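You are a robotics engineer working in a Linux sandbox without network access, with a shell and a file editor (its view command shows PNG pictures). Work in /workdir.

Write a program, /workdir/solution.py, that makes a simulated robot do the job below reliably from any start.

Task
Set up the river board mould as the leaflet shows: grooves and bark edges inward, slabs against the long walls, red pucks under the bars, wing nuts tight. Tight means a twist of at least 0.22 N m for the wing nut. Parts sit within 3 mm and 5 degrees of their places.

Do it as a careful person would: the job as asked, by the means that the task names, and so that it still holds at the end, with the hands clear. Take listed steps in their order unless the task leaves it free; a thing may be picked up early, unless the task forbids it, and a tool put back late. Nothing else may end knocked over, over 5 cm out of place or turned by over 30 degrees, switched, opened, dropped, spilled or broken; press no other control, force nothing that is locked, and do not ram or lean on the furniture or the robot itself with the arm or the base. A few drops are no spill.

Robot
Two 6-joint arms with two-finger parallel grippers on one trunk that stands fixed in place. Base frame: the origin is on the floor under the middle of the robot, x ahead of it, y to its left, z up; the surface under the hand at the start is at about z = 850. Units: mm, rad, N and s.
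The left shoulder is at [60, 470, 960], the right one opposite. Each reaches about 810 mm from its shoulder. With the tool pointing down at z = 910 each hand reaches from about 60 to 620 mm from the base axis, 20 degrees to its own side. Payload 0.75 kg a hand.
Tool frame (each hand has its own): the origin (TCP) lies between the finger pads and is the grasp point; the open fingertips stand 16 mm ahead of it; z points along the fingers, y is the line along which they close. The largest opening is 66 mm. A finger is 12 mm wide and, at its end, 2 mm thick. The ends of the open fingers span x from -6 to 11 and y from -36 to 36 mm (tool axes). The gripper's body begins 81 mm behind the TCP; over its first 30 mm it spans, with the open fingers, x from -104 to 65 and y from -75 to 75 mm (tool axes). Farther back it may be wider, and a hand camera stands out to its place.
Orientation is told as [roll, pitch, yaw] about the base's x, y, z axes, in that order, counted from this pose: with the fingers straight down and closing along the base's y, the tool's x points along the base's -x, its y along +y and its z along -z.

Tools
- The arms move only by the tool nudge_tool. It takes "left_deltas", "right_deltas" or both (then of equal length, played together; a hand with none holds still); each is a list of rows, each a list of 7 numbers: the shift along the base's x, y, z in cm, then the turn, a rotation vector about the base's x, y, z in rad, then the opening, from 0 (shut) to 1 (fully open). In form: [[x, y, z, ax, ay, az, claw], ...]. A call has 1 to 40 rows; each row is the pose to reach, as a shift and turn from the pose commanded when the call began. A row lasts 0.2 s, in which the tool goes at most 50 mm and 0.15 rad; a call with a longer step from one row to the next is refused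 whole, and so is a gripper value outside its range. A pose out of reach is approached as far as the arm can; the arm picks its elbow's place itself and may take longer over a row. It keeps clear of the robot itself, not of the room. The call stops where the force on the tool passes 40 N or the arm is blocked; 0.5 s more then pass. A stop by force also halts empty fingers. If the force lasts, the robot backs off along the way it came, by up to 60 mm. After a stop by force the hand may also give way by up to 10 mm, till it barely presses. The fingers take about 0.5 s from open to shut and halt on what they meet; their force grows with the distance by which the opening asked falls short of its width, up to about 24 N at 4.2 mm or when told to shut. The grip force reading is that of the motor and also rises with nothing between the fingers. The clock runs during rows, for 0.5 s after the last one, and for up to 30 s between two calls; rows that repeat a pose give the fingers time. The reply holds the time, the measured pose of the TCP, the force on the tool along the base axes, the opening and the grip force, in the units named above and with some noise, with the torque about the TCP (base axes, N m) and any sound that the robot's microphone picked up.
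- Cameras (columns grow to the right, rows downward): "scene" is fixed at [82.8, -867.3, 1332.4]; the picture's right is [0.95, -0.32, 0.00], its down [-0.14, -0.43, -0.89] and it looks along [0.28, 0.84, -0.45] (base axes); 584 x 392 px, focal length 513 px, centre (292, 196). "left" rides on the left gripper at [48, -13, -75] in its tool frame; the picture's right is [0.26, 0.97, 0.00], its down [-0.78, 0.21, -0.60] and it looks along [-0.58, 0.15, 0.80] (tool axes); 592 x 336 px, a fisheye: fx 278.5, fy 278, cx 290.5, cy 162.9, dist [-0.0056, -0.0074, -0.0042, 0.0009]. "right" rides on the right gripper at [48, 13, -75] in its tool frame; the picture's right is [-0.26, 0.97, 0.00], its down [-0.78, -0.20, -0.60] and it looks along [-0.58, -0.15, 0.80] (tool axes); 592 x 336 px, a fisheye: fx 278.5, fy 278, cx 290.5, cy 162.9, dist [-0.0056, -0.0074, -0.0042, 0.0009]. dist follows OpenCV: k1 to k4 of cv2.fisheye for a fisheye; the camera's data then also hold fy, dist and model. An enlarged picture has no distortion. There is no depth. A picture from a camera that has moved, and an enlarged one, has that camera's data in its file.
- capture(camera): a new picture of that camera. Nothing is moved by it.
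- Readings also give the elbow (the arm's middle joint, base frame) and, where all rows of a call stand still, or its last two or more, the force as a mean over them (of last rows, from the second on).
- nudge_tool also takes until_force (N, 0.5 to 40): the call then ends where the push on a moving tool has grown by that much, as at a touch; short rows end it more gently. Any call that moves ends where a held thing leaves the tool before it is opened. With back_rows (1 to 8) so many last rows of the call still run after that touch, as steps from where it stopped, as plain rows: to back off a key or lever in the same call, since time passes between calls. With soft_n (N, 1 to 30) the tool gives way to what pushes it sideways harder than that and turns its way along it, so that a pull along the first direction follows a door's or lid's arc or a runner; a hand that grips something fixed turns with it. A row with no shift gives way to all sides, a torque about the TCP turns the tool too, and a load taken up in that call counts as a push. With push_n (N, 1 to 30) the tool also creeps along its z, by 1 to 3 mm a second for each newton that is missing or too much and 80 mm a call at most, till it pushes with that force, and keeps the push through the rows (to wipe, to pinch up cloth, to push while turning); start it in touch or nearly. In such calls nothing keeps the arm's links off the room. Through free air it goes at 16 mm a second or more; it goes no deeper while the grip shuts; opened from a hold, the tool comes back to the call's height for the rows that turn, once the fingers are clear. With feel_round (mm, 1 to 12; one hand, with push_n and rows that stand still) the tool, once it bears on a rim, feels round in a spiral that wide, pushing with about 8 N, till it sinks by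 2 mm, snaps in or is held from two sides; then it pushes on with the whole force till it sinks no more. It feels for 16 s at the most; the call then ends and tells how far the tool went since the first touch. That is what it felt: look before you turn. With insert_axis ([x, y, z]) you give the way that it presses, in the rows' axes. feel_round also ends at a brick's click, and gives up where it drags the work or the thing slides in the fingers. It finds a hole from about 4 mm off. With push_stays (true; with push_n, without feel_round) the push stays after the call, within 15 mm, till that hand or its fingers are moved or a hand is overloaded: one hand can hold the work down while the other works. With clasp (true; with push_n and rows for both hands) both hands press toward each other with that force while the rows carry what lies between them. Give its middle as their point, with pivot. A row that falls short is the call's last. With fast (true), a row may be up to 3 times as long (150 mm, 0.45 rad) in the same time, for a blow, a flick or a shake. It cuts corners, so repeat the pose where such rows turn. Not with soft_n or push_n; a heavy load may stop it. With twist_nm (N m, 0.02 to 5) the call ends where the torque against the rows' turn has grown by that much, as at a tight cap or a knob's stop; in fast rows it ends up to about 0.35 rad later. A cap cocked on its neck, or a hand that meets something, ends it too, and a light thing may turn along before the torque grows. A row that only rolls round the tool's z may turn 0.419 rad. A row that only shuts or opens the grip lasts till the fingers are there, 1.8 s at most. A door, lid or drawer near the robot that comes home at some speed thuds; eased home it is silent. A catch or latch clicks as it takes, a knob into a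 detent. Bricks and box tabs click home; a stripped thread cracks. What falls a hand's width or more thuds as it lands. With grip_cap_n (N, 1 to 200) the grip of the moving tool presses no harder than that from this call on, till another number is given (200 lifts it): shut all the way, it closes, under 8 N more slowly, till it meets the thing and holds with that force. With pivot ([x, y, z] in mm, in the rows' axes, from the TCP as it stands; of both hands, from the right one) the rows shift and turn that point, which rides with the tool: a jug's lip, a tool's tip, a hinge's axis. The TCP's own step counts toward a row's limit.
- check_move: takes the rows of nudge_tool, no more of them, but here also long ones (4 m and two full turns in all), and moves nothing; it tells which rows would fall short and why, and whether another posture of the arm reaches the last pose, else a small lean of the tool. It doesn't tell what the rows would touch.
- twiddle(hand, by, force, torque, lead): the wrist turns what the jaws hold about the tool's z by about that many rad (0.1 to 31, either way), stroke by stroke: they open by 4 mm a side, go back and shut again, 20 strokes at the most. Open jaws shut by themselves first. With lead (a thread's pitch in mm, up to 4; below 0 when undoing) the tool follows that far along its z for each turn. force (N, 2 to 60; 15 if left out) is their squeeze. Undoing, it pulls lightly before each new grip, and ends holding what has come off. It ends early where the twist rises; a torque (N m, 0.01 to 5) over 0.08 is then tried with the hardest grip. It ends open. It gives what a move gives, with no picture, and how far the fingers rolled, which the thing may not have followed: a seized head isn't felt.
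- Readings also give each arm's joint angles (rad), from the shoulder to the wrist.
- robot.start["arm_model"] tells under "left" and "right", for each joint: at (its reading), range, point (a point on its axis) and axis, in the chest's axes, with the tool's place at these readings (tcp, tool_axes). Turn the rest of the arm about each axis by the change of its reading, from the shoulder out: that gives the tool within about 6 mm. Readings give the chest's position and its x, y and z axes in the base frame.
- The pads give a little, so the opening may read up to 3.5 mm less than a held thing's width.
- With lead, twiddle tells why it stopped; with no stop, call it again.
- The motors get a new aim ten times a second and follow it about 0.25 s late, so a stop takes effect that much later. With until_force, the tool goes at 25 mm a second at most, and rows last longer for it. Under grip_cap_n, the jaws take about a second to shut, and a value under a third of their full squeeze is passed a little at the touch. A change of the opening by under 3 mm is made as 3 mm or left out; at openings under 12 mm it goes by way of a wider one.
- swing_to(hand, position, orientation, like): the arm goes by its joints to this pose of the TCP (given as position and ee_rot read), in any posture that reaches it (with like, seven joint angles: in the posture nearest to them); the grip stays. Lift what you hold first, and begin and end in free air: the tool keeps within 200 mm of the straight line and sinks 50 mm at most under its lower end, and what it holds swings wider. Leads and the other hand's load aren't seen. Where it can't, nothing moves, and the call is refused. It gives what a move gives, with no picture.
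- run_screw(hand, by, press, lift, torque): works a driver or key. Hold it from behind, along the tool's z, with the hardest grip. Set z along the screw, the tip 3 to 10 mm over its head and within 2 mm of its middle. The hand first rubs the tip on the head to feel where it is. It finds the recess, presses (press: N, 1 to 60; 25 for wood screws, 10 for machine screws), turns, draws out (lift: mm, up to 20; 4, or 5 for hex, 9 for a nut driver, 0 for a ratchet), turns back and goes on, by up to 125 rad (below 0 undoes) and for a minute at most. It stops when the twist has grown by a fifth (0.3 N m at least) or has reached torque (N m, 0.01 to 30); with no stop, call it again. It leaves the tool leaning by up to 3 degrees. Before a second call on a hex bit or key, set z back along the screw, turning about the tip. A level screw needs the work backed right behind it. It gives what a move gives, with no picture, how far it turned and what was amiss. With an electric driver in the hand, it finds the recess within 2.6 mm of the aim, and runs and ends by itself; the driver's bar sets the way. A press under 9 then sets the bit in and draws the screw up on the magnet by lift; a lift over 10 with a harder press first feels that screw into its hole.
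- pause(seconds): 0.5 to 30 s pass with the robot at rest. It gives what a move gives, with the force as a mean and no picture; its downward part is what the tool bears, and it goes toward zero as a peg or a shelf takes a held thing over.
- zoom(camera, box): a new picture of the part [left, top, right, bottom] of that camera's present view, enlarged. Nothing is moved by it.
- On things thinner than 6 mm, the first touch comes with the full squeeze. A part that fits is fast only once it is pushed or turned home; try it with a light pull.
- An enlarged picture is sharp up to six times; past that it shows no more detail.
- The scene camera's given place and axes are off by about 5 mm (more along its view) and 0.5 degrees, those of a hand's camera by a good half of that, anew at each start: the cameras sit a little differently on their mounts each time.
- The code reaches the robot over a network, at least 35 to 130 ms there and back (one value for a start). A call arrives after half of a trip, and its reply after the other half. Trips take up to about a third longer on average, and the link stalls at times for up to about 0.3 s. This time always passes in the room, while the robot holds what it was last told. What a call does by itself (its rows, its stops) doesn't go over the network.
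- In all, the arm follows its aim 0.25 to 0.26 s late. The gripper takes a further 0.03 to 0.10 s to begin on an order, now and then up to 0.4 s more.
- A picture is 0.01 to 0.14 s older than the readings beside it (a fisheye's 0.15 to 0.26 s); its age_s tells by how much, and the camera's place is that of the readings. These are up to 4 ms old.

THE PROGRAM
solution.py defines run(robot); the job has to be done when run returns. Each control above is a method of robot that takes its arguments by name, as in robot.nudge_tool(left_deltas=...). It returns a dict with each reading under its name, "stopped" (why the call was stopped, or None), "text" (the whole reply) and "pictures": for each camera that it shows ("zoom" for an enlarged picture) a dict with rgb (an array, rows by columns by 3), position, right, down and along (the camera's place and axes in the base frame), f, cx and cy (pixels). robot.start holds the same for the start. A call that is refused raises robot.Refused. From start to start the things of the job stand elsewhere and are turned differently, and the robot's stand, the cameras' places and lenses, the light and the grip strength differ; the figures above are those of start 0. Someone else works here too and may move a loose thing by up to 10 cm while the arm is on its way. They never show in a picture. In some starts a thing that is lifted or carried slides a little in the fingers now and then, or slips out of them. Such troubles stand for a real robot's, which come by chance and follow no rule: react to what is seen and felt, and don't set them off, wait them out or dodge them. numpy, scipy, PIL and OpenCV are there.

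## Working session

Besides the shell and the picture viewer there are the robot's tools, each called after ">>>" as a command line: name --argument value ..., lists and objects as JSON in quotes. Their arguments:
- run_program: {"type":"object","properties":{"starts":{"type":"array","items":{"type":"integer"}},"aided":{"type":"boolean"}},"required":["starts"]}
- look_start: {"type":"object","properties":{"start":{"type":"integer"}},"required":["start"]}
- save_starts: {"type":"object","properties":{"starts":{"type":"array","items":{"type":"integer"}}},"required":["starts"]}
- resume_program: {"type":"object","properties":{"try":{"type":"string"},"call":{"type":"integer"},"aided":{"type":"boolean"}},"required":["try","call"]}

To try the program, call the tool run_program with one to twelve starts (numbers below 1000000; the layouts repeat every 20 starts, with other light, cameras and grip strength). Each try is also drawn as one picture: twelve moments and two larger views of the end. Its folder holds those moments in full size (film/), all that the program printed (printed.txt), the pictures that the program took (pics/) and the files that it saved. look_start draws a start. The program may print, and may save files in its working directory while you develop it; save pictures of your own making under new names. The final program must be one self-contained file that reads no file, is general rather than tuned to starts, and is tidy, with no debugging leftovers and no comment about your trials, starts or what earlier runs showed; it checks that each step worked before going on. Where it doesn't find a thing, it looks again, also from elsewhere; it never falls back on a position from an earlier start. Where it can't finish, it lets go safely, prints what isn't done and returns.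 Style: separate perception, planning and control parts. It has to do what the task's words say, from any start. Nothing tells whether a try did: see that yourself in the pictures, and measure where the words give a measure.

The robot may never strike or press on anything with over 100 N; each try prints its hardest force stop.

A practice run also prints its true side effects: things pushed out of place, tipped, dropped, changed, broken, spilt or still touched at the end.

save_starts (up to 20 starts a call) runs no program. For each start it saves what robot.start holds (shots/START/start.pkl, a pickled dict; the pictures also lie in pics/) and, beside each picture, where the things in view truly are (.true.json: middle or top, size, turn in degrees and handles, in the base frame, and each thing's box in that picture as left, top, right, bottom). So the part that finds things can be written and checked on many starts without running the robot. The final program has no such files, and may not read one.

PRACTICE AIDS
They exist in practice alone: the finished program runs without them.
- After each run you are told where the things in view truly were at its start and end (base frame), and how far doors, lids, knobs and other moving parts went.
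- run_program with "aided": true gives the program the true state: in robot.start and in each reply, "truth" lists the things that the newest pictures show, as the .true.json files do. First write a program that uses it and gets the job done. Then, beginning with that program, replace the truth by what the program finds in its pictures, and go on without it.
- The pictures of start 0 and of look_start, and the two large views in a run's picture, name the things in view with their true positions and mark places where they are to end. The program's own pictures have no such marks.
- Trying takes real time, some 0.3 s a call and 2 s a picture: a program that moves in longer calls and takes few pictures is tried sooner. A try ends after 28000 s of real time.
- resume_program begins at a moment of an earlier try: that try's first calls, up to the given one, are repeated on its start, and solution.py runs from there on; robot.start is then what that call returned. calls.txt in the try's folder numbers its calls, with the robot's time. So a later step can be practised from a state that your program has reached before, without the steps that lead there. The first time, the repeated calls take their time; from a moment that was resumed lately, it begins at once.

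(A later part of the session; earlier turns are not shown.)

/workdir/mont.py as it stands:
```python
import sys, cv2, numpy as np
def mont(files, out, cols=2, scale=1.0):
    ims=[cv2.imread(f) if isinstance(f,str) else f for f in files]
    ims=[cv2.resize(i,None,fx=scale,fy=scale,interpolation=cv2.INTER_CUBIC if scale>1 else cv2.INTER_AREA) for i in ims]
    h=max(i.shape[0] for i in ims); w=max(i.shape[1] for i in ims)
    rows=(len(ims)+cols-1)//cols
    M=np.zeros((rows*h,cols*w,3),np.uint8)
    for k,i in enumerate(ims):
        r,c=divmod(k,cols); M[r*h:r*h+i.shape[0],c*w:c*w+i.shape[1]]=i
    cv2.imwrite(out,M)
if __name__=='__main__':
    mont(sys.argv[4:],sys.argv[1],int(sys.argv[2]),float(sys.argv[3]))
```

```bash
cd /workdir && wc -l src/*.py && cat src/o_job.py src/m_refind.py
```

```text
   101 src/a_geometry.py
   187 src/b_shapes.py
   160 src/c_parts.py
   270 src/d_vision.py
    13 src/devlog.py
   101 src/e_arm.py
   273 src/f_scene.py
   247 src/g_search.py
   177 src/h_space.py
   384 src/i_plan.py
   246 src/j_motion.py
    63 src/k_survey.py
   413 src/l_work.py
   138 src/m_refind.py
    94 src/n_nuts.py
   185 src/o_job.py
  3052 total
from n_nuts import *
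# ======================================================================================
# The job
# ======================================================================================

MOST_SETBACKS, MOST_ACTIONS = 14, 60
PLACE_SHIFT, PLACE_TURN = 3.0, 5 * DEG


class Unfinished(Exception):
    """The job can't be taken any further."""


class Job:
    def __init__(self, robot):
        self.robot, self.scene, self.steps = robot, Scene(robot.start), leaflet()
        self.arms = [Arm(robot, self.scene, hand) for hand in self.scene.hands]
        self.worker = self.finder = None
        self.at_mould, self.lost = False, []

    def begin(self):
        Survey(self.scene, self.arms).run()
        self.worker = Worker(self.scene, self.arms)
        self.finder = Finder(self.worker)

    def occupant(self, place):
        return next((part for part in self.scene.parts if part.place is place), None)

    def vacant(self, places):
        return [place for place in places if not self.occupant(place)]

    def loose(self, kind):
        return [part for part in self.scene.parts if part.kind is kind and not part.place]

    def adopt(self, part, places):
        """Take a part that was found again as placed, if it lies in one of the places."""
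        for place in places:
            step = misplacement(self.scene.plate.T, part, place)
            step[:3] -= place.offset * np.clip(step[:3] @ place.offset / max(place.offset @ place.offset, 1), 0, 1.3)
            most_turn = PLACE_TURN if part.shape.big else 12 * DEG
            if place.kind is part.kind and norm(step[:3]) < PLACE_SHIFT and norm(step[3:]) < most_turn:
                self.scene.fix(part, self.scene.plate, place, part.T, WAYS[part.kind].play)

    def bring(self, vacant):
        """Make one move that takes a part to, or nearer to, one of the vacant places."""
        kind = vacant[0].kind
        vacant = [place for place in vacant if place.kind is kind]
        if not self.loose(kind) and not any(self.finder.sweep(kind, attempt) for attempt in range(3)):
            raise Unfinished(f'no {kind.name} was found')
        move = plan_move(self.scene, vacant)
        if move is None:
            trace('   no plan')
            raise Lost(self.loose(kind)[0])
        trace('=== move', move.part.name, move.hand.name, 'place' if move.place else 'stop', round(move.cost, 1), move.point, 'lean', round(np.arccos(-(move.part.T @ move.grasp)[2, 2]) / DEG))
        try:
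            self.worker.pick(move)
            self.at_mould = bool(move.place)
            self.worker.put(move.place, move.stopover)
        except Setback:
            move.part.setbacks += 1
            raise

    def advance(self, places):
        """Do the next thing that a step of the leaflet still needs. Returns False if it needs nothing."""
        mould, self.at_mould = self.scene.plate.T, True
        for part in filter(None, map(self.occupant, places)):
            allowed = min(1.8 + 0.25 * part.place.retouches, PLACE_SHIFT)
            if part.kind in SLABS and slab_gaps(mould, part).max() > allowed - 0.3:
                part.place.retouches += 1
                self.worker.push(part)
                return True
            if part.kind is PUCK and norm(misplacement(mould, part, part.place)[:2]) > allowed:
                part.place.retouches += 1
                self.scene.free(part)
            if part.kind is NUT and not part.tight:
                Screwing(self.worker, part).run()
                return True
        vacant, self.at_mould = self.vacant(places), False
        if vacant:
            self.bring(vacant)
        return bool(vacant)

    def unload(self, gently):
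        """Get both hands empty and clear. A held part is set down properly if it can be seen in the
        fingers, and else let go of where it was taken from."""
        worker = self.worker
        for arm in self.arms:
            if not arm.parked:
                arm.relax()
        arm = worker.loaded_arm()
        if arm:
            part = arm.hand.part
            self.lost.append(part)
            if arm.hand.opening < 1 or worker.on_stud(part):
                worker.drop(arm)
            else:
                arm.rise(worker.hover_height(arm, arm.hand.tool, None, 15))
                if gently and worker.holds(arm) and worker.observe(arm, part, 3):
                    worker.put(None, stopovers(self.scene, part))
                    self.lost = [other for other in self.lost if other is not part]
                else:
                    worker.put_back(arm)
        for arm in self.arms:
            if not arm.parked:
                arm.rise(worker.hover_height(arm, arm.hand.tool, None, 15))

    def recover(self, places, in_a_row):
        """Clear up after a setback, and find what was lost or moved in it."""
        self.worker.jostled(1.5)
        self.unload(in_a_row < 3 and self.scene.plate not in self.lost)
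        if self.at_mould and not self.finder.check_mould():
            raise Unfinished('the mould was not found again')
        self.at_mould = False
        self.finder.strays()
        for _ in range(2):
            for part in self.lost:
                if part in self.scene.parts and part is not self.scene.plate:
                    found = self.finder.refind(part, self.vacant(places))
                    if found:
                        self.adopt(found, self.vacant(places))
            self.lost = self.finder.strays()
        self.lost = []

    def complete(self, places):
        """Do one step of the leaflet."""
        count = in_a_row = 0
        for _ in range(MOST_ACTIONS):
            checkpoint('s', (self, places, in_a_row))
            try:
                if in_a_row:
                    self.recover(places, in_a_row)
                    in_a_row = 0
                elif not self.advance(places):
                    return
            except Unfinished:
                raise
            except Exception as setback:
                trace('!!! SETBACK', setback, '' if isinstance(setback, Setback) else 'CRASH' + __import__('traceback').format_exc())
                print(f'Setback with the {places[0].kind.name}: {setback}')
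                self.lost += [setback.part] if isinstance(setback, Lost) else []
                count, in_a_row = count + 1, in_a_row + 1
                if count > MOST_SETBACKS:
                    break
        raise Unfinished(f'the {places[0].kind.name} would not go in place')

    def faults(self):
        """What isn't as the leaflet shows."""
        for place in itertools.chain(*self.steps):
            part = self.occupant(place)
            step = part and misplacement(self.scene.plate.T, part, place)
            if not part or norm(step[:3]) > PLACE_SHIFT or norm(step[3:]) > PLACE_TURN:
                yield f'{place.kind.name} not in its place'
            elif part.kind is NUT and not part.tight:
                yield 'wing nut not tight'

    def finish(self):
        """Leave the hands empty and clear, after a last look at the mould."""
        self.unload(False)
        for yaw in (0, 80):
            self.finder.look(self.scene.plate.at, 300, yaw)
        for arm in self.arms:
            if not arm.parked:
                self.worker.park(arm)

    def run(self):
        try:
            self.begin()
            for places in self.steps:
                self.complete(places)
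        except Exception as reason:
            trace('CRASH', __import__('traceback').format_exc())
            print('Stopped:', reason)
        for _ in range(3 if self.worker else 0):
            try:
                self.finish()
                break
            except Exception as reason:
                print('While clearing up:', reason)
        faults = sorted(set(self.faults()))
        trace('FINAL', faults, *[f'\n   FINAL {p.name} {misplacement(self.scene.plate.T, p, p.place) * [1, 1, 1, 57, 57, 57]}' for p in self.scene.parts if p.place])
        print(f'Not done: {"; ".join(faults)}.' if faults else 'The mould is set up.')


def run(robot):
    Job(robot).run()
from l_work import *
# ======================================================================================
# Control 4: looking for parts that have gone astray
# ======================================================================================


SURE_SUPPORT = 0.75


def best_of(results):
    """Of pairs of a support and a body, the one that is best borne out."""
    return max(results, key=lambda result: result[0], default=(0, None))


class Finder:
    def __init__(self, worker):
        self.worker, self.scene, self.plate = worker, worker.scene, worker.plate
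        self.best_supports = {}

    def look(self, target, distance, yaw, arm=None):
        """A wide picture of a point, by the given arm or else by the nearer one."""
        arm = arm or min(self.worker.arms.values(), key=lambda arm: norm(arm.chain.shoulder - target) + 80 * arm.parked)
        goals = viewpoints(arm.hand, target, distance, yaw * DEG)
        if not goals:
            return []
        self.worker.travel(arm, goals[0], FULL_OPENING)
        shot = self.worker.glance(arm)
        for part, support in self.worker.supports.items():
            self.best_supports[part] = max(support, self.best_supports.get(part, 0))
        return [shot]

    def strays(self):
        """The loose parts that the looks since the last call should have shown, and didn't."""
        supports, self.best_supports = self.best_supports, {}
        return [part for part in self.scene.parts if supports.get(part, 1) < 0.25 and not part.place and part is not self.plate]

    def relocate(self, shots):
        """Seek the mould anew: by a long wall that stands on it, or else by the bare plate."""
        walls = [part for part in self.scene.parts if part.kind is LONG and part.place]
        region = np.c_[circle(160, 16, self.plate.at[:2]), np.zeros(16)]
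        poses = [body.T @ pose(R=rot_z(turn)) @ inv(wall.seat) for wall in walls[:1] for turn in (0, np.pi)
                 for body in seek(LONG, shots, region, [self.plate.at[2]], [], 2)] or [find_plate(shots, self.plate.at[2])[1]]
        poses = [T @ pose(R=rot_z(np.pi * (T[:3, 0] @ self.plate.T[:3, 0] < 0))) for T in poses]
        self.scene.move_plate(min(poses, key=lambda T: norm(T[:3, 3] - self.plate.at)))

    def check_mould(self):
        """Look the mould over, as it may have been pushed. Returns whether it was found."""
        shots = []
        for size, yaw, least in ((4, 0, 0.6), (8, 80, 0.6), (8, -50, 0.55), (12, 30, 0.5), (12, -80, 0.45), (8, 0, 0.45)):
            self.worker.jostled(size)
            shots += self.look(self.plate.at, 300, yaw)
            trace('   mould', round(self.worker.mould_support(), 2))
            if self.worker.mould_support() > least:
                self.worker.mould_checked = True
                return True
            if len(shots) > 1 and self.worker.mould_support() < 0.4:
                self.relocate([shot.refresh() for shot in shots])
        return False

    def levels(self, kind, region):
        """The heights that a part may lie on within a region."""
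        board = self.scene.board[2, 3] + BOARD_TOP
        low, high = region.min(0), region.max(0)
        heights = self.worker.relief().at(box_corners(np.linspace(low[0], high[0], 40), np.linspace(low[1], high[1], 40), (0,)))
        mould = [self.plate.at[2] + z for z in (0, SLAB_HEIGHT, LONG_WALL[2], BAR_TOP, TABLE_TOP)]
        return [board + h for h in kind.heights] + [z for z in mould if (np.abs(heights - z) < 1.5).mean() > 0.004]

    def take_in(self, body, kind, shots):
        part = add_found(self.scene, kind, body.T)
        trace('   found', part.name, part.at, heading(part.T[:3, 0]) / DEG, part.T[:3, 2])
        for shot in shots:
            fit = self.worker.fitted(shot, part)[0]
            if fit.support()[0] > 0.45:
                self.scene.accept(fit)
        return part

    def where_it_fell(self, kind, T, shots):
        """The poses that a part may have come to after a fall from T, and how well the shots bear them out."""
        relief, random, results = self.worker.relief(), np.random.default_rng(0), []
        for scatter in np.linspace(0, 1, 24):
            step = random.normal(size=6) * scatter * [10, 10, 0, 0, 0, 8 / kind.shape.radius]
            rolled = turned(T, rot(T[:3, 0] * random.choice([0, 0, 0, 1, -1]) * np.pi / 2), apply(T, kind.shape.centre))
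            results.append(tried(kind, fallen(kind, stepped(rolled, step), relief), shots, self.scene.parts, 3))
        return [(support, body) for support, body in results if apart(body, self.scene.parts)]

    def where_it_shows(self, kind, region, shots):
        """The poses within a region in which the shots may show a part, and how well they bear them out."""
        relief, others = self.worker.relief(), list(self.scene.parts)
        bodies = seek(kind, shots, region, self.levels(kind, region), others, 2, 0.35,
                      lambda T: relief.rise(apply(T, kind.shape.cloud), 3) > -5)
        results = [(tried(kind, body.T, shots, others, 1)[0], body) for body in bodies]
        for body in bodies:
            if best_of(results)[0] < SURE_SUPPORT:
                results += self.where_it_fell(kind, body.T, shots)
        return results

    def where_it_belongs(self, lost, places, shots):
        """The poses that a part may have in the places next to it, and how well the shots bear them out."""
        poses = [lost.T @ step for step in slips(lost)] if lost.place else []
        for place in places:
            if place.kind is lost.kind and not lost.place and norm(apply(self.plate.T, place.T[:3, 3])[:2] - lost.at[:2]) < 45:
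                poses += list(place.poses(self.plate.T)[:12 if lost.kind is NUT else 1])
        results = [tried(lost.kind, T, shots, self.scene.parts, 0.5) for T in poses]
        return [(support + 0.1, body) for support, body in results]

    def refind(self, lost, vacant):
        """Look for a part round where it was last known to be. Returns it, if it is found."""
        kind, centre = lost.kind, apply(lost.T, lost.shape.centre)
        self.scene.remove(lost)
        centre[2] = self.worker.relief().at(centre) + 10
        region = np.c_[circle(135, 16, centre[:2]), np.zeros(16)]
        shots, distance = [], 330 if kind.shape.big else 260
        for looks, least in (([(0, 0, 0), (0, 0, 80)], 0.7), ([(60, 70, 0), (-70, 60, -70), (-60, -70, 0), (70, -60, 70)], 0.55)):
            shots += [shot for x, y, yaw in looks for shot in self.look(centre + [x, y, 0], distance, yaw)]
            shots = [shot.refresh() for shot in shots]
            results = self.where_it_belongs(lost, vacant, shots) + self.where_it_shows(kind, region, shots)
            if best_of(results)[0] < SURE_SUPPORT:
                results += self.where_it_fell(kind, lost.T, shots)
            support, body = best_of(results)
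            trace('   refind', sorted(round(r[0], 2) for r in results)[-6:])
            if support > least:
                found = self.take_in(body, kind, shots)
                found.setbacks = lost.setbacks
                return found
        return None

    def sweep(self, kind, attempt):
        """Look over the whole board for one more part of a kind. Returns it, if it is found."""
        shots = []
        for arm, least in zip(reversed(self.worker.arms.values()), (0.7, 0.55 - 0.08 * attempt)):
            for x, y, distance, yaw in BOARD_LOOKS[arm.hand.name]:
                target = apply(self.scene.board, (x + 30 * attempt, y - 25 * attempt, 0))
                shots += self.look(target, distance - 40, yaw + 25 * attempt, arm)
            region = apply(self.scene.board, box_corners((-720, 560), (-130, 260), (0,)))
            support, body = best_of(self.where_it_shows(kind, region, [shot.refresh() for shot in shots]))
            if support > least:
                return self.take_in(body, kind, shots)
        return None
```

View /workdir/runs/044_start112/film.png

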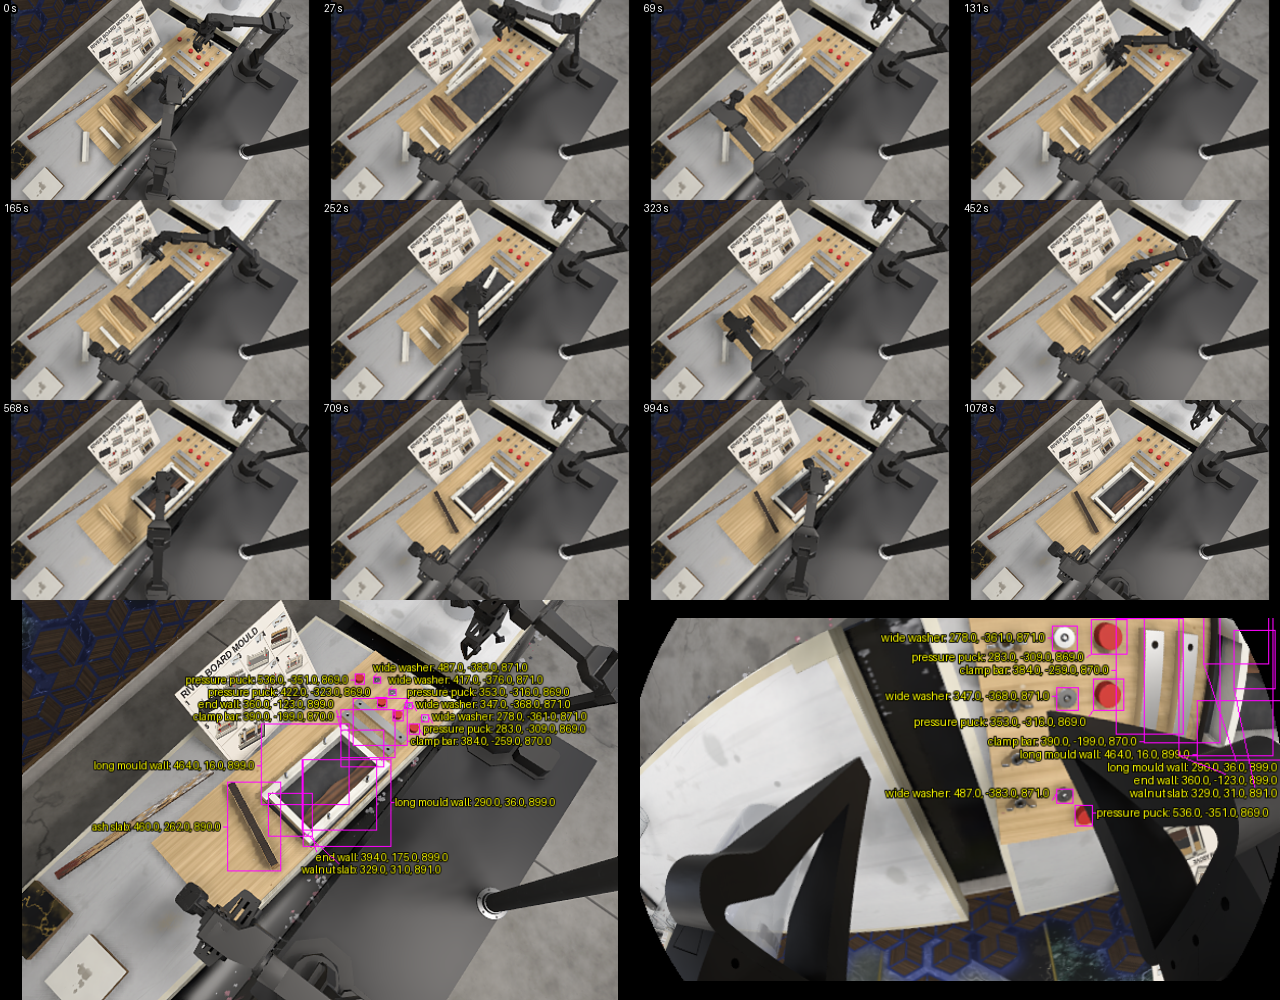

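```bash
cd /workdir && ls runs/044_start112 runs/044_start112/film; ls runs/044_start112/pics | wc -l; cut -c1-200 runs/044_start112/calls.txt | sed -n '1,10p'; wc -l runs/044_start112/calls.txt
```

```text
runs/044_start112:
calls.txt
film
film.png
pics
printed.txt
solution.py

runs/044_start112/film:
00_0s.png
01_27s.png
02_69s.png
03_131s.png
04_165s.png
05_252s.png
06_323s.png
07_452s.png
08_568s.png
09_709s.png
10_994s.png
11_1078s.png
282
1 0.8 s swing_to
2 4.8 s nudge_tool
3 5.6 s swing_to
4 8.4 s nudge_tool
5 8.5 s zoom
6 14.0 s nudge_tool
7 14.1 s zoom
8 18.9 s nudge_tool
9 19.0 s zoom
10 23.2 s nudge_tool
437 runs/044_start112/calls.txt
```

```bash
cd /workdir && awk '$2>500 && $2<720' runs/044_start112/calls.txt | tr '\n' ';' | sed 's/nudge_tool/n/g; s/ s / /g' ; echo; ls runs/044_start112/pics | grep png | tr '\n' ' ' | sed 's/.png//g'
```

```text
240 501.2 n;241 501.3 zoom;242 509.2 n;243 517.9 n;244 520.0 n;245 520.1 zoom;246 522.9 n;247 524.1 n;248 526.5 n;249 526.6 zoom;250 534.6 n;251 534.7 zoom;252 535.4 zoom;253 539.9 n;254 540.0 zoom;255 542.0 n;256 543.6 n;257 544.6 n;258 545.8 n;259 546.7 n;260 547.7 n;261 548.7 n;262 549.8 n;263 551.8 n;264 553.4 n;265 553.5 zoom;266 555.6 n;267 556.6 n;268 557.6 n;269 558.8 n;270 561.2 n;271 561.3 zoom;272 567.9 n;273 568.0 zoom;274 569.8 n;275 571.1 n;276 572.5 n;277 575.1 n;278 576.2 n;279 577.1 n;280 578.4 n;281 581.0 n;282 582.4 n;283 582.5 zoom;284 591.9 n;285 594.5 n;286 599.4 n;287 599.5 zoom;288 601.2 n;289 602.5 n;290 603.7 n;291 605.1 n;292 606.7 n;293 607.7 n;294 608.6 n;295 609.8 n;296 611.0 n;297 613.4 n;298 614.8 n;299 614.9 zoom;300 620.5 n;301 624.5 n;302 624.6 zoom;303 626.0 n;304 628.2 n;305 629.4 n;306 631.9 n;307 632.1 zoom;308 637.1 n;309 638.1 n;310 639.3 n;311 642.1 n;312 643.9 n;313 644.8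 swing_to;314 650.8 n;315 650.9 zoom;316 654.6 n;317 654.7 zoom;318 661.4 n;319 661.6 zoom;320 673.2 n;321 673.3 zoom;322 679.8 n;323 679.9 zoom;324 686.2 n;325 686.3 zoom;326 693.9 n;327 694.0 zoom;328 709.5 n;329 713.5 n;330 713.6 zoom;331 717.7 n;332 717.8 zoom;
000_left 000_right 000_scene 006_zoom 009_zoom 011_zoom 014_zoom 017_zoom 019_zoom 022_zoom 024_zoom 027_zoom 031_zoom 033_zoom 036_zoom 039_zoom 041_zoom 044_zoom 046_zoom 049_zoom 051_zoom 054_zoom 058_zoom 065_zoom 067_zoom 068_zoom 071_zoom 081_zoom 088_zoom 091_zoom 095_zoom 098_zoom 100_zoom 110_zoom 114_zoom 119_zoom 125_zoom 127_zoom 134_zoom 137_zoom 149_zoom 151_zoom 154_zoom 159_zoom 161_zoom 162_zoom 165_zoom 169_zoom 175_zoom 178_zoom 182_zoom 184_zoom 187_zoom 192_zoom 196_zoom 197_zoom 199_zoom 213_zoom 219_zoom 221_zoom 227_zoom 230_zoom 232_zoom 240_zoom 243_zoom 249_zoom 252_zoom 253_zoom 255_zoom 270_zoom 277_zoom 281_zoom 285_zoom 288_zoom 289_zoom 291_zoom 302_zoom 308_zoom 311_zoom 321_zoom 326_zoom 338_zoom 341_zoom 347_zoom 355_zoom 357_zoom 359_zoom 362_zoom 364_zoom 366_zoom 368_zoom 372_zoom 374_zoom 376_zoom 378_zoom 380_zoom 382_zoom 386_zoom 388_zoom 390_zoom 392_zoom 394_zoom 396_zoom 399_zoom 401_zoom 403_zoom 405_zoom 408_zoom 411_zoom 413_zoom 415_zoom 417_zoom 419_zoom 422_zoom 424_zoom 427_zoom 429_zoom 431_zoom 433_zoom 435_zoom 437_zoom 439_zoom 441_zoom 445_zoom 447_zoom 449_zoom 451_zoom 453_zoom 455_zoom 458_zoom 461_zoom 463_zoom 465_zoom 467_zoom 469_zoom 471_zoom 473_zoom 475_zoom 477_zoom 483_zoom 485_zoom 
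```

```bash
cd /workdir && cat src/c_parts.py src/h_space.py
```

```text
from b_shapes import *
# ======================================================================================
# The kit. In the mould's frame the origin is the middle of the plate's top, x runs along
# the long walls and y points away from the robot. A part's origin is the middle of its foot.
# ======================================================================================

ANY, DARK, WHITE, METAL, MIRROR, RED, HOLE, WALNUT, ASH = range(9)

TABLE_Z, BOARD_THICKNESS, PLATE_HEIGHT = 850.0, 12.0, 17.0
BOARD = ((-490.0, 490.0), (-110.0, 240.0))
PEGS, PEG_STEPS = [(395.0, y) for y in (-60, 10, 80, 150)], [(8.0, 8.0), (3.5, 12.0)]
PLATE = (340.0, 210.0, 15.0)
STUD_X, STUD_Y, STUD_TOP, STUD_RADIUS = 80.0, 87.5, 74.0, 3.9
LONG_WALL = (340.0, 25.0, 40.0)
GROOVE = (139.5, 160.5, 6.5)
END_WALL = (162.0, 20.0, 40.0)
SLAB_LENGTH, SLAB_HEIGHT, SLAB_BACK = 278.0, 25.0, 23.5
ASH_WIDTHS = [55.6, 56.4, 56.5, 54.5, 50.3, 46.9, 43.9, 43.6, 44.1, 44.5, 43.8,
              41.5, 39.1, 38.6, 40.3, 43.2, 46.2, 49.5, 52.3, 52.3, 50.5]
WALNUT_WIDTHS = [39.8, 43.5, 46.9, 50.1, 51.9, 51.6, 50.6, 50.8, 52.0, 53.6, 54.5,
                 53.2, 49.7, 46.5, 43.1, 40.3, 39.6, 40.7, 41.9, 41.7, 40.5]
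BAR = (209.6, 27.6, 16.0)
PUCK_RADIUS, PUCK_HEIGHT, PUCK_Y = 14.9, 14.0, 53.5
WASHER_RADIUS, WASHER_HEIGHT = 11.85, 2.0
HUB_RADIUS, HUB_HEIGHT, WING_THICKNESS = 8.0, 11.7, 3.3
WING = [(7.0, 1.4), (12.5, 2.8), (20.35, 12.1), (20.2, 20.4), (12.5, 20.3), (7.0, 10.5)]


def plate_shape(size=PLATE, top=STUD_TOP, sx=STUD_X, sy=STUD_Y, radius=STUD_RADIUS, face=2.85, inset=0.3):
    shape = Shape(5.0)
    length, width, height = size
    shape.prism(rectangle(length, width), -height, -inset, DARK, uprights=False)
    shape.solids.append(Solid(extruded(rectangle(length, width), -height, -inset)))
    for x, y in itertools.product((-sx, sx), (-sy, sy)):
        shape.shaft((x, y), radius, 10, top - 20, ANY)
        shape.shaft((x, y), radius, top - 18, top - 1.5, METAL)
        shape.rim((x, y, top), face, 1, ANY, count=20)
        shape.cylinder((x, y), radius, 0, top - 1)
    return shape


def long_wall_shape(size=LONG_WALL, groove=GROOVE, hole=4.45, sx=STUD_X):
    """The grooves are on the +y side."""
    shape = Shape(4.0)
    (x, y), height, (a, b, depth) = (size[0] / 2, size[1] / 2), size[2], groove
    shape.prism([(-x, -y), (x, -y), (x, y), (b, y), (b, y - depth), (a, y - depth), (a, y),
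                 (-a, y), (-a, y - depth), (-b, y - depth), (-b, y), (-x, y)], 0, height, WHITE)
    for side in (-1, 1):
        shape.rim((side * sx, 0, height), hole, 1, HOLE, hole=True, count=20)
    for xs, ys in (((-x, x), (-y, y - depth)), ((-a, a), (0, y)), ((b, x), (0, y)), ((-x, -b), (0, y))):
        shape.solids.append(Solid(box_corners(xs, ys, (0, height))))
    return shape


def block_shape(size, look):
    shape = Shape(3.0)
    shape.prism(rectangle(*size[:2]), 0, size[2], look)
    shape.solids.append(Solid(extruded(rectangle(*size[:2]), 0, size[2])))
    return shape


def bar_shape(size=BAR, hole=4.9, sy=STUD_Y):
    shape = block_shape(size, METAL)
    for side in (-1, 1):
        shape.rim((side * sy, 0, size[2]), hole, 1, HOLE, hole=True, count=20)
    return shape


def slab_shape(widths, length=SLAB_LENGTH, height=SLAB_HEIGHT):
    """The sawn edge is at y = -SLAB_BACK and the bark on the +y side."""
    shape = Shape(3.5, flaw=0.7)
    bark = np.c_[np.linspace(-length / 2, length / 2, len(widths)), np.array(widths) - SLAB_BACK]
    shape.prism(np.vstack([bark[[0, -1]] * [1, 0] - [0, SLAB_BACK], bark[::-1]]), 0, height, ANY)
    for i in range(0, len(bark) - 1, 4):
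        piece = bark[i:i + 5]
        shape.solids.append(Solid(extruded(np.vstack([piece, piece[[0, -1]] * [1, 0] - [0, SLAB_BACK]]), 0, height)))
    return shape


def disc_shape(radius, height, look, bore=None):
    shape = Shape(2.0)
    shape.rim((0, 0, height), radius, 1, look, count=40)
    shape.rim((0, 0, 0), radius, -1, look, count=40)
    if bore:
        shape.rim((0, 0, height), bore, 1, HOLE, hole=True, count=20)
    else:
        shape.shaft((0, 0), radius, 0, height, look)
    shape.cylinder((0, 0), radius, 0, height)
    return shape


def nut_shape(radius=HUB_RADIUS, height=HUB_HEIGHT, wing=WING, thickness=WING_THICKNESS, bore=4.9):
    """The wings lie along x."""
    shape = Shape(1.2, shiny=True)
    shape.rim((0, 0, height), radius, 1, METAL, count=32)
    shape.rim((0, 0, height), bore, 1, ANY, hole=True, count=20)
    shape.rim((0, 0, 0), radius, -1, METAL, count=32)
    shape.cylinder((0, 0), radius, 0, height)
    for turn in (0, np.pi):
        frame = pose(R=rot_z(turn) @ rot(EX * np.pi / 2))
        shape.prism(wing, -thickness / 2, thickness / 2, METAL, frame, skip=(len(wing) - 1,))
        shape.solids.append(Solid(apply(frame, extruded(np.array(wing), -thickness / 2, thickness / 2))))
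    return shape


UPRIGHT, ON_SIDE = np.eye(3), rot(EX * np.pi / 2)


class Kind:
    """A sort of part. It is sought with its foot at the given heights over the board, and its
    shape repeats after a turn by period about its z."""

    def __init__(self, name, shape, look, count, mass, period, heights=(0,), rests=(UPRIGHT,)):
        self.name, self.shape, self.look, self.count, self.mass = name, shape, look, count, mass
        self.period, self.heights, self.rests = period, heights, rests

    def resting(self, R, z):
        """The pose in which the part, turned by R, stands on the level z with its middle at x = y = 0."""
        return pose([*-(R @ self.shape.centre)[:2], z - (self.shape.corners @ R[2]).min()], R)


BASE_PLATE = Kind('plate', plate_shape(), DARK, 1, 0, np.pi)
LONG = Kind('long wall', long_wall_shape(), WHITE, 2, 0.32, 2 * np.pi)
END = Kind('end wall', block_shape(END_WALL, WHITE), WHITE, 2, 0.12, np.pi, (0, -BOARD_THICKNESS / 2, -BOARD_THICKNESS),
           (UPRIGHT, ON_SIDE))
ASH_SLAB = Kind('ash slab', slab_shape(ASH_WIDTHS), ASH, 1, 0.22, 2 * np.pi)
WALNUT_SLAB = Kind('walnut slab', slab_shape(WALNUT_WIDTHS), WALNUT, 1, 0.21, 2 * np.pi)
SLABS = (ASH_SLAB, WALNUT_SLAB)
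PUCK = Kind('puck', disc_shape(PUCK_RADIUS, PUCK_HEIGHT, RED), RED, 4, 0.01, 0)
CLAMP = Kind('bar', bar_shape(), METAL, 2, 0.25, np.pi)
WASHER = Kind('washer', disc_shape(WASHER_RADIUS, WASHER_HEIGHT, METAL, 4.4), MIRROR, 4, 0.006, 0, (8, 0))
NUT = Kind('wing nut', nut_shape(), MIRROR, 4, 0.025, np.pi, rests=(UPRIGHT, ON_SIDE))

# The gripper, in the tool's frame. A finger is a wedge that touches with its tip.
TIP = np.array([3.8, 0.0, 16.0])
FULL_OPENING = 66.0
GRIPPER_BODY = [box_corners((-30, 24), (-77, 77), (-108, -80)), box_corners((-42, 18), (-24, 24), (-160, -100)),
                np.vstack([box_corners((-115, -68), (-24, 24), (-135, -102)), box_corners((-60, -30), (-24, 24), (-155, -125))]),
                box_corners((-28, 28), (-38, 38), (-230, -150))]
CAMERA_BODY = box_corners((20, 67), (-28, 28), (-100, -70))


@functools.lru_cache(maxsize=None)
def gripper_shape(opening):
    shape = Shape(1.5)
    for side in (-1, 1):
        def points(rows):
            return np.array([(x, side * (opening / 2 + y), z) for x, y, z in rows])

        tip = points([(8.8, -0.15, 16), (-1.25, -0.15, 16), (8.8, 1.8, 16), (-1.25, 1.8, 16)])
        root = points([(17.7, 4.3, -29), (-17.35, 4.3, -29), (17.7, 21.55, -29), (-17.35, 21.55, -29)])
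        inner, outer = unit([0, -side * 45, -4.45]), unit([0, side * 45, 19.75])
        shape.line(tip[0], tip[1], inner, EZ, DARK)
        shape.line(tip[1], root[1], inner, unit([-45, 0, 16.1]), DARK)
        shape.line(tip[2], root[2], unit([45, 0, 8.9]), outer, DARK)
        knuckle = points([(x, y, z) for x, z in ((17.7, -29), (-17.35, -29), (27, -47), (27, -57), (-30, -55),
                                                 (18, -82), (-26, -82)) for y in (4.3, 27)])
        shape.solids += [Solid(np.vstack([tip, root])), Solid(knuckle)]
    shape.solids += [Solid(corners) for corners in GRIPPER_BODY]
    return shape
from g_search import *
# ======================================================================================
# Planning 1: free space, reach, routes and places to look from
# ======================================================================================

BOARD_TOP, TABLE_TOP = -PLATE_HEIGHT, -PLATE_HEIGHT - BOARD_THICKNESS
FURNITURE = solid_shape(box_corners(*BOARD, (TABLE_TOP, BOARD_TOP)),
                        *(extruded(circle(radius, 10, centre), BOARD_TOP, BOARD_TOP + height)
                          for centre in PEGS for radius, height in PEG_STEPS))
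KEEP_OUT = solid_shape(np.vstack([box_corners((-200, 300), (256, 520), (TABLE_TOP,)),
                                  box_corners((-200, 300), (405, 520), (300,))]),
                       box_corners((610, 800), (-150, 400), (TABLE_TOP, 150)),
                       box_corners((-950, -770), (-150, 400), (TABLE_TOP, 150)))


class Relief:
    """The height of the table and all that stands on it, on a grid."""

    CELL, LOW, SIZE = 1.5, np.array([90.0, -850.0]), (480, 1200)

    def __init__(self, board, bodies):
        self.heights = np.full(self.SIZE, board[2, 3] + TABLE_TOP, np.float32)
        self.grown, self.board_top = {0: self.heights}, board[2, 3] + BOARD_TOP
        for shape, T in [(FURNITURE, board), (KEEP_OUT, board), *((body.shape, body.T) for body in bodies)]:
            for solid in shape.solids:
                self._draw(solid, T)

    def _cells(self, points):
        return np.array([np.clip((points[..., i] - self.LOW[i]) / self.CELL + 0.5, 0, self.SIZE[i] - 1).astype(np.int32)
                         for i in (0, 1)])

    def _draw(self, solid, T):
        corners = apply(T, solid.corners)
        low, high = self._cells(corners.min(0)), self._cells(corners.max(0)) + 1
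        xs, ys = ((np.arange(a, b) * self.CELL + start).astype(np.float32) for a, b, start in zip(low, high, self.LOW))
        xs, normals = xs[:, None], solid.normals @ T[:3, :3].T
        sides, planes = ConvexHull(corners[:, :2]).equations, np.c_[normals, solid.offsets + normals @ T[:3, 3]]
        inside = functools.reduce(np.logical_and, (a * xs + c < 0.3 - b * ys for a, b, c in sides.tolist()))
        tops = ((d - a * xs - b * ys) / c for a, b, c, d in planes.tolist() if c > 0.2)
        window = self.heights[low[0]:high[0], low[1]:high[1]]
        np.maximum(window, functools.reduce(np.minimum, tops), out=window, where=inside)

    def at(self, points, margin=0):
        """The greatest height within margin of each point."""
        if margin not in self.grown:
            size = 2 * round(margin / self.CELL) + 1
            self.grown[margin] = cv2.dilate(self.heights, cv2.getStructuringElement(cv2.MORPH_ELLIPSE, (size, size)))
        return self.grown[margin][tuple(self._cells(points))]

    def rise(self, points, margin):
        """How far each cloud of points has to rise to be over all that lies within margin of it."""
        return (self.at(points, margin) - points[..., 2]).max(-1)


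def fallen(kind, T, relief):
    """The pose in which a part comes to rest if it is let fall from T."""
    up = np.abs(T[2, :3]).argmax()
    centre = apply(T, kind.shape.centre)
    T = turned(T, rot_between(T[:3, up] * np.sign(T[2, up]), EZ), centre)
    points = apply(T, kind.shape.cloud)
    points[:, 2] = relief.at(points) - (points[:, 2] - points[:, 2].min())
    planes = ConvexHull(np.vstack([points, centre - 900 * EZ]), qhull_options='QJ').equations
    planes = np.vstack([planes[planes[:, 2] > 0.3], [0, 0, 1, -1e4]])
    heights = -(planes[:, :2] @ centre[:2] + planes[:, 3]) / planes[:, 2]
    T = turned(T, rot_between(EZ, planes[heights.argmin(), :3]), centre)
    return lifted(T, relief.rise(apply(T, kind.shape.cloud), 0))


def rested(kind, T, relief):
    """The pose in which a part that is seen at about T has to rest, and the doubts about its height and tilt.
    It may lean over an edge of what it lies on."""
    steps = np.array([(0, 0, 0), (4, 0, 0), (-4, 0, 0), (0, 4, 0), (0, -4, 0)])
    poses = [shifted(fallen(kind, shifted(T, step), relief), -step) for step in steps]
    poses = [P for P in poses if norm(step_between(T, P)[3:]) < 10 * DEG and abs(apply(P - T, kind.shape.centre)[2]) < 13]
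    level_ones = [P for P in poses if np.abs(P[2, :3]).max() > 0.9999]
    if not poses:
        return T, 3, 4
    if not level_ones:
        return poses[0], 1.5, 1.5
    return (level_ones[0], 0.15, 0.05) if len(level_ones) == len(poses) else (level_ones[0], 2, 3)


def add_found(scene, kind, T):
    """Take a part that was just found into the scene. Most are known to lie flat."""
    height, tilt = (0.15, 0.05) if T[2, 2] > 0.9999 else (3, 4)
    if kind is END:
        T, height, tilt = rested(kind, T, Relief(scene.board, [part for part in scene.parts if not part.hand]))
    arm = lever(apply(T, kind.shape.centre), T[:3, 3])
    return scene.add(Part(kind, T), arm @ spread([4, 4, height], [tilt, tilt, 200 / kind.shape.radius]) @ arm.T)


@functools.lru_cache(maxsize=None)
def gripper_clouds(opening):
    """Points on the fingers, and on the rest of the gripper."""
    solids = [*gripper_shape(opening).solids, Solid(CAMERA_BODY)]
    fingers = np.vstack([solid.surface_points(6.0) for solid in solids[0:3:2]])
    rest = np.vstack([solid.surface_points(14.0) for solid in [solids[1], *solids[3:]]])
    return thinned(fingers, 2.0), thinned(rest[rest[:, 2] > -170], 7.0)


def blade_cloud(opening):
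    """Points on the fingers without their sloping flanks, which can wedge a loose thing aside."""
    x, y, z = gripper_clouds(opening)[0].T
    return np.c_[x, np.sign(y) * np.clip(opening / 2 + 2, np.abs(y) - 8, np.abs(y)), z]


def tool_cloud(hand, opening=None):
    """Points on the gripper and on what it holds, in the tool's frame."""
    held = [apply(hand.part.grip, hand.part.shape.cloud)] if hand.part else []
    return np.vstack([*gripper_clouds(round(max(hand.opening if opening is None else opening, 0))), *held])


def strain(chain, angles, leeway=0):
    """A cost of postures that grows towards the arm's limits, and is infinite at them."""
    room = np.minimum(angles - chain.limits[0], chain.limits[1] - angles)
    cost = (np.maximum(1 - room / [0.3, 0.3, 0.45, 0.3, 0.3, 0.4], 0) ** 2 * [1, 1, 3, 1, 1, 1]).sum(-1)
    return np.where((room > [0.03, 0.03, 0.08 - 0.23 * leeway, 0.03, 0.03, 0.1]).all(-1), cost, np.inf)


def raised_angles(hand, angles, heights):
    """Joint angles that hold the tool so much higher, and nearer to the shoulder where it is out of reach."""
    chain = hand.chain
    T = lifted(chain.forward(angles), heights)
    wrist = chain.wrist(T)
    reach = np.maximum(np.linalg.norm(chain.wrist(chain.forward(angles)), axis=-1), sum(chain.lengths[1:3]) - 10)
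    share = np.sqrt(np.maximum(reach ** 2 - wrist[..., 2] ** 2, 1)) / np.linalg.norm(wrist[..., :2], axis=-1)
    raised = chain.inverse(shifted(T, wrist * [1, 1, 0] * (np.minimum(share, 1)[..., None] - 1)))
    return np.clip(angles + wrap(raised - angles), *chain.limits)


def arched(heights):
    """The lowest arch that lies over a row of heights."""
    stations = np.arange(len(heights))
    points = np.vstack([np.c_[stations, heights], [[0, -1], [stations[-1], -1]]])
    corners = np.sort(ConvexHull(points).vertices)[:-2]
    return np.interp(stations, corners, heights[corners])


def route(hand, relief, goal, cloud, gap=22, margin=18):
    """A path of joint angles to the goal that arches over everything on the way, and over a part
    that may have been moved there."""
    direct = np.linspace(hand.angles, goal, int(np.abs(goal - hand.angles) @ [35, 35, 25, 12, 12, 9]) + 3)
    heights = np.zeros(len(direct))
    for _ in range(3):
        points = apply(hand.tool_at(raised_angles(hand, direct, heights)), cloud)
        rise = np.maximum(relief.rise(points, margin), relief.board_top + LONG_WALL[2] - 8 - points[..., 2].min(-1))
        heights = arched(np.clip(heights + rise + gap, heights, 250))
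    return [*raised_angles(hand, direct, heights), goal]


def viewpoints(hand, target, distance, yaw=None):
    """Joint angles from which the camera sees the target clear of the fingers, the best first.
    Steep views are preferred, and the tool's yaw is to be near the given one."""
    radial = heading(target - hand.chain.shoulder)
    turns, leans = np.meshgrid(np.arange(-165, 166, 15) * DEG, np.arange(-20, 61, 5) * DEG)
    turns, leans = turns.ravel(), leans.ravel()
    R = rot_z(radial) @ axis_turns(1, -leans) @ axis_turns(2, turns) @ TOOL_DOWN
    sight = R @ hand.mount[:3, :3] @ unit([0, -0.3, 1])
    angles = hand.chain.inverse(pose(target - sight * distance - R @ hand.mount[:3, 3], R))
    wanted = radial + wrap(-hand.angles[5]) if yaw is None else yaw
    cost = 4 * np.arccos(-sight[:, 2]) ** 2 + strain(hand.chain, angles) \
        + np.abs(wrap(radial + turns - wanted)) * (0.3 if yaw is None else 3)
    return [angles[i] for i in np.argsort(cost) if np.isfinite(cost[i])]


def lookout(hand, tool, targets):
    """A pose of the loaded tool near the given one, from which its camera sees past the load to the targets."""
    view = View(hand.lens, Frame(np.eye(4)))
    points = (targets[:, None] + box_corners((-7, 0, 7), (-7, 0, 7), (0, -8))).reshape(-1, 3)
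    reach = np.linspace(-1, 1, 7) * (60 if hand.part.shape.big else 30)
    shifts = box_corners(reach, reach, (0, 25))
    costs = np.linalg.norm(shifts, axis=1) / 120 + strain(hand.chain, hand.angles_for(shifted(tool, shifts))) / 4
    for i, T in enumerate(shifted(tool, shifts)):
        view.camera.T, view.screens = T @ hand.mount, [hand.gripper(T), Body('load', hand.part.shape, T @ hand.part.grip, 2)]
        seen = (view.shows(points, 8) & ~view.hidden(points)).reshape(len(targets), -1).mean(1)
        costs[i] -= seen.max() + seen.mean()
    return shifted(tool, shifts[costs.argmin()]) if np.isfinite(costs.min()) else tool
```

```bash
cd /workdir && P=runs/044_start112/pics; python3 mont.py tmp/a.png 4 0.42 $P/321_zoom.png $P/326_zoom.png $P/338_zoom.png $P/341_zoom.png $P/347_zoom.png $P/355_zoom.png $P/357_zoom.png $P/359_zoom.png $P/362_zoom.png $P/364_zoom.png $P/366_zoom.png $P/368_zoom.png; python3 -c "
from PIL import Image; print(Image.open('tmp/a.png').size)"
```

```text
(996, 747)
```

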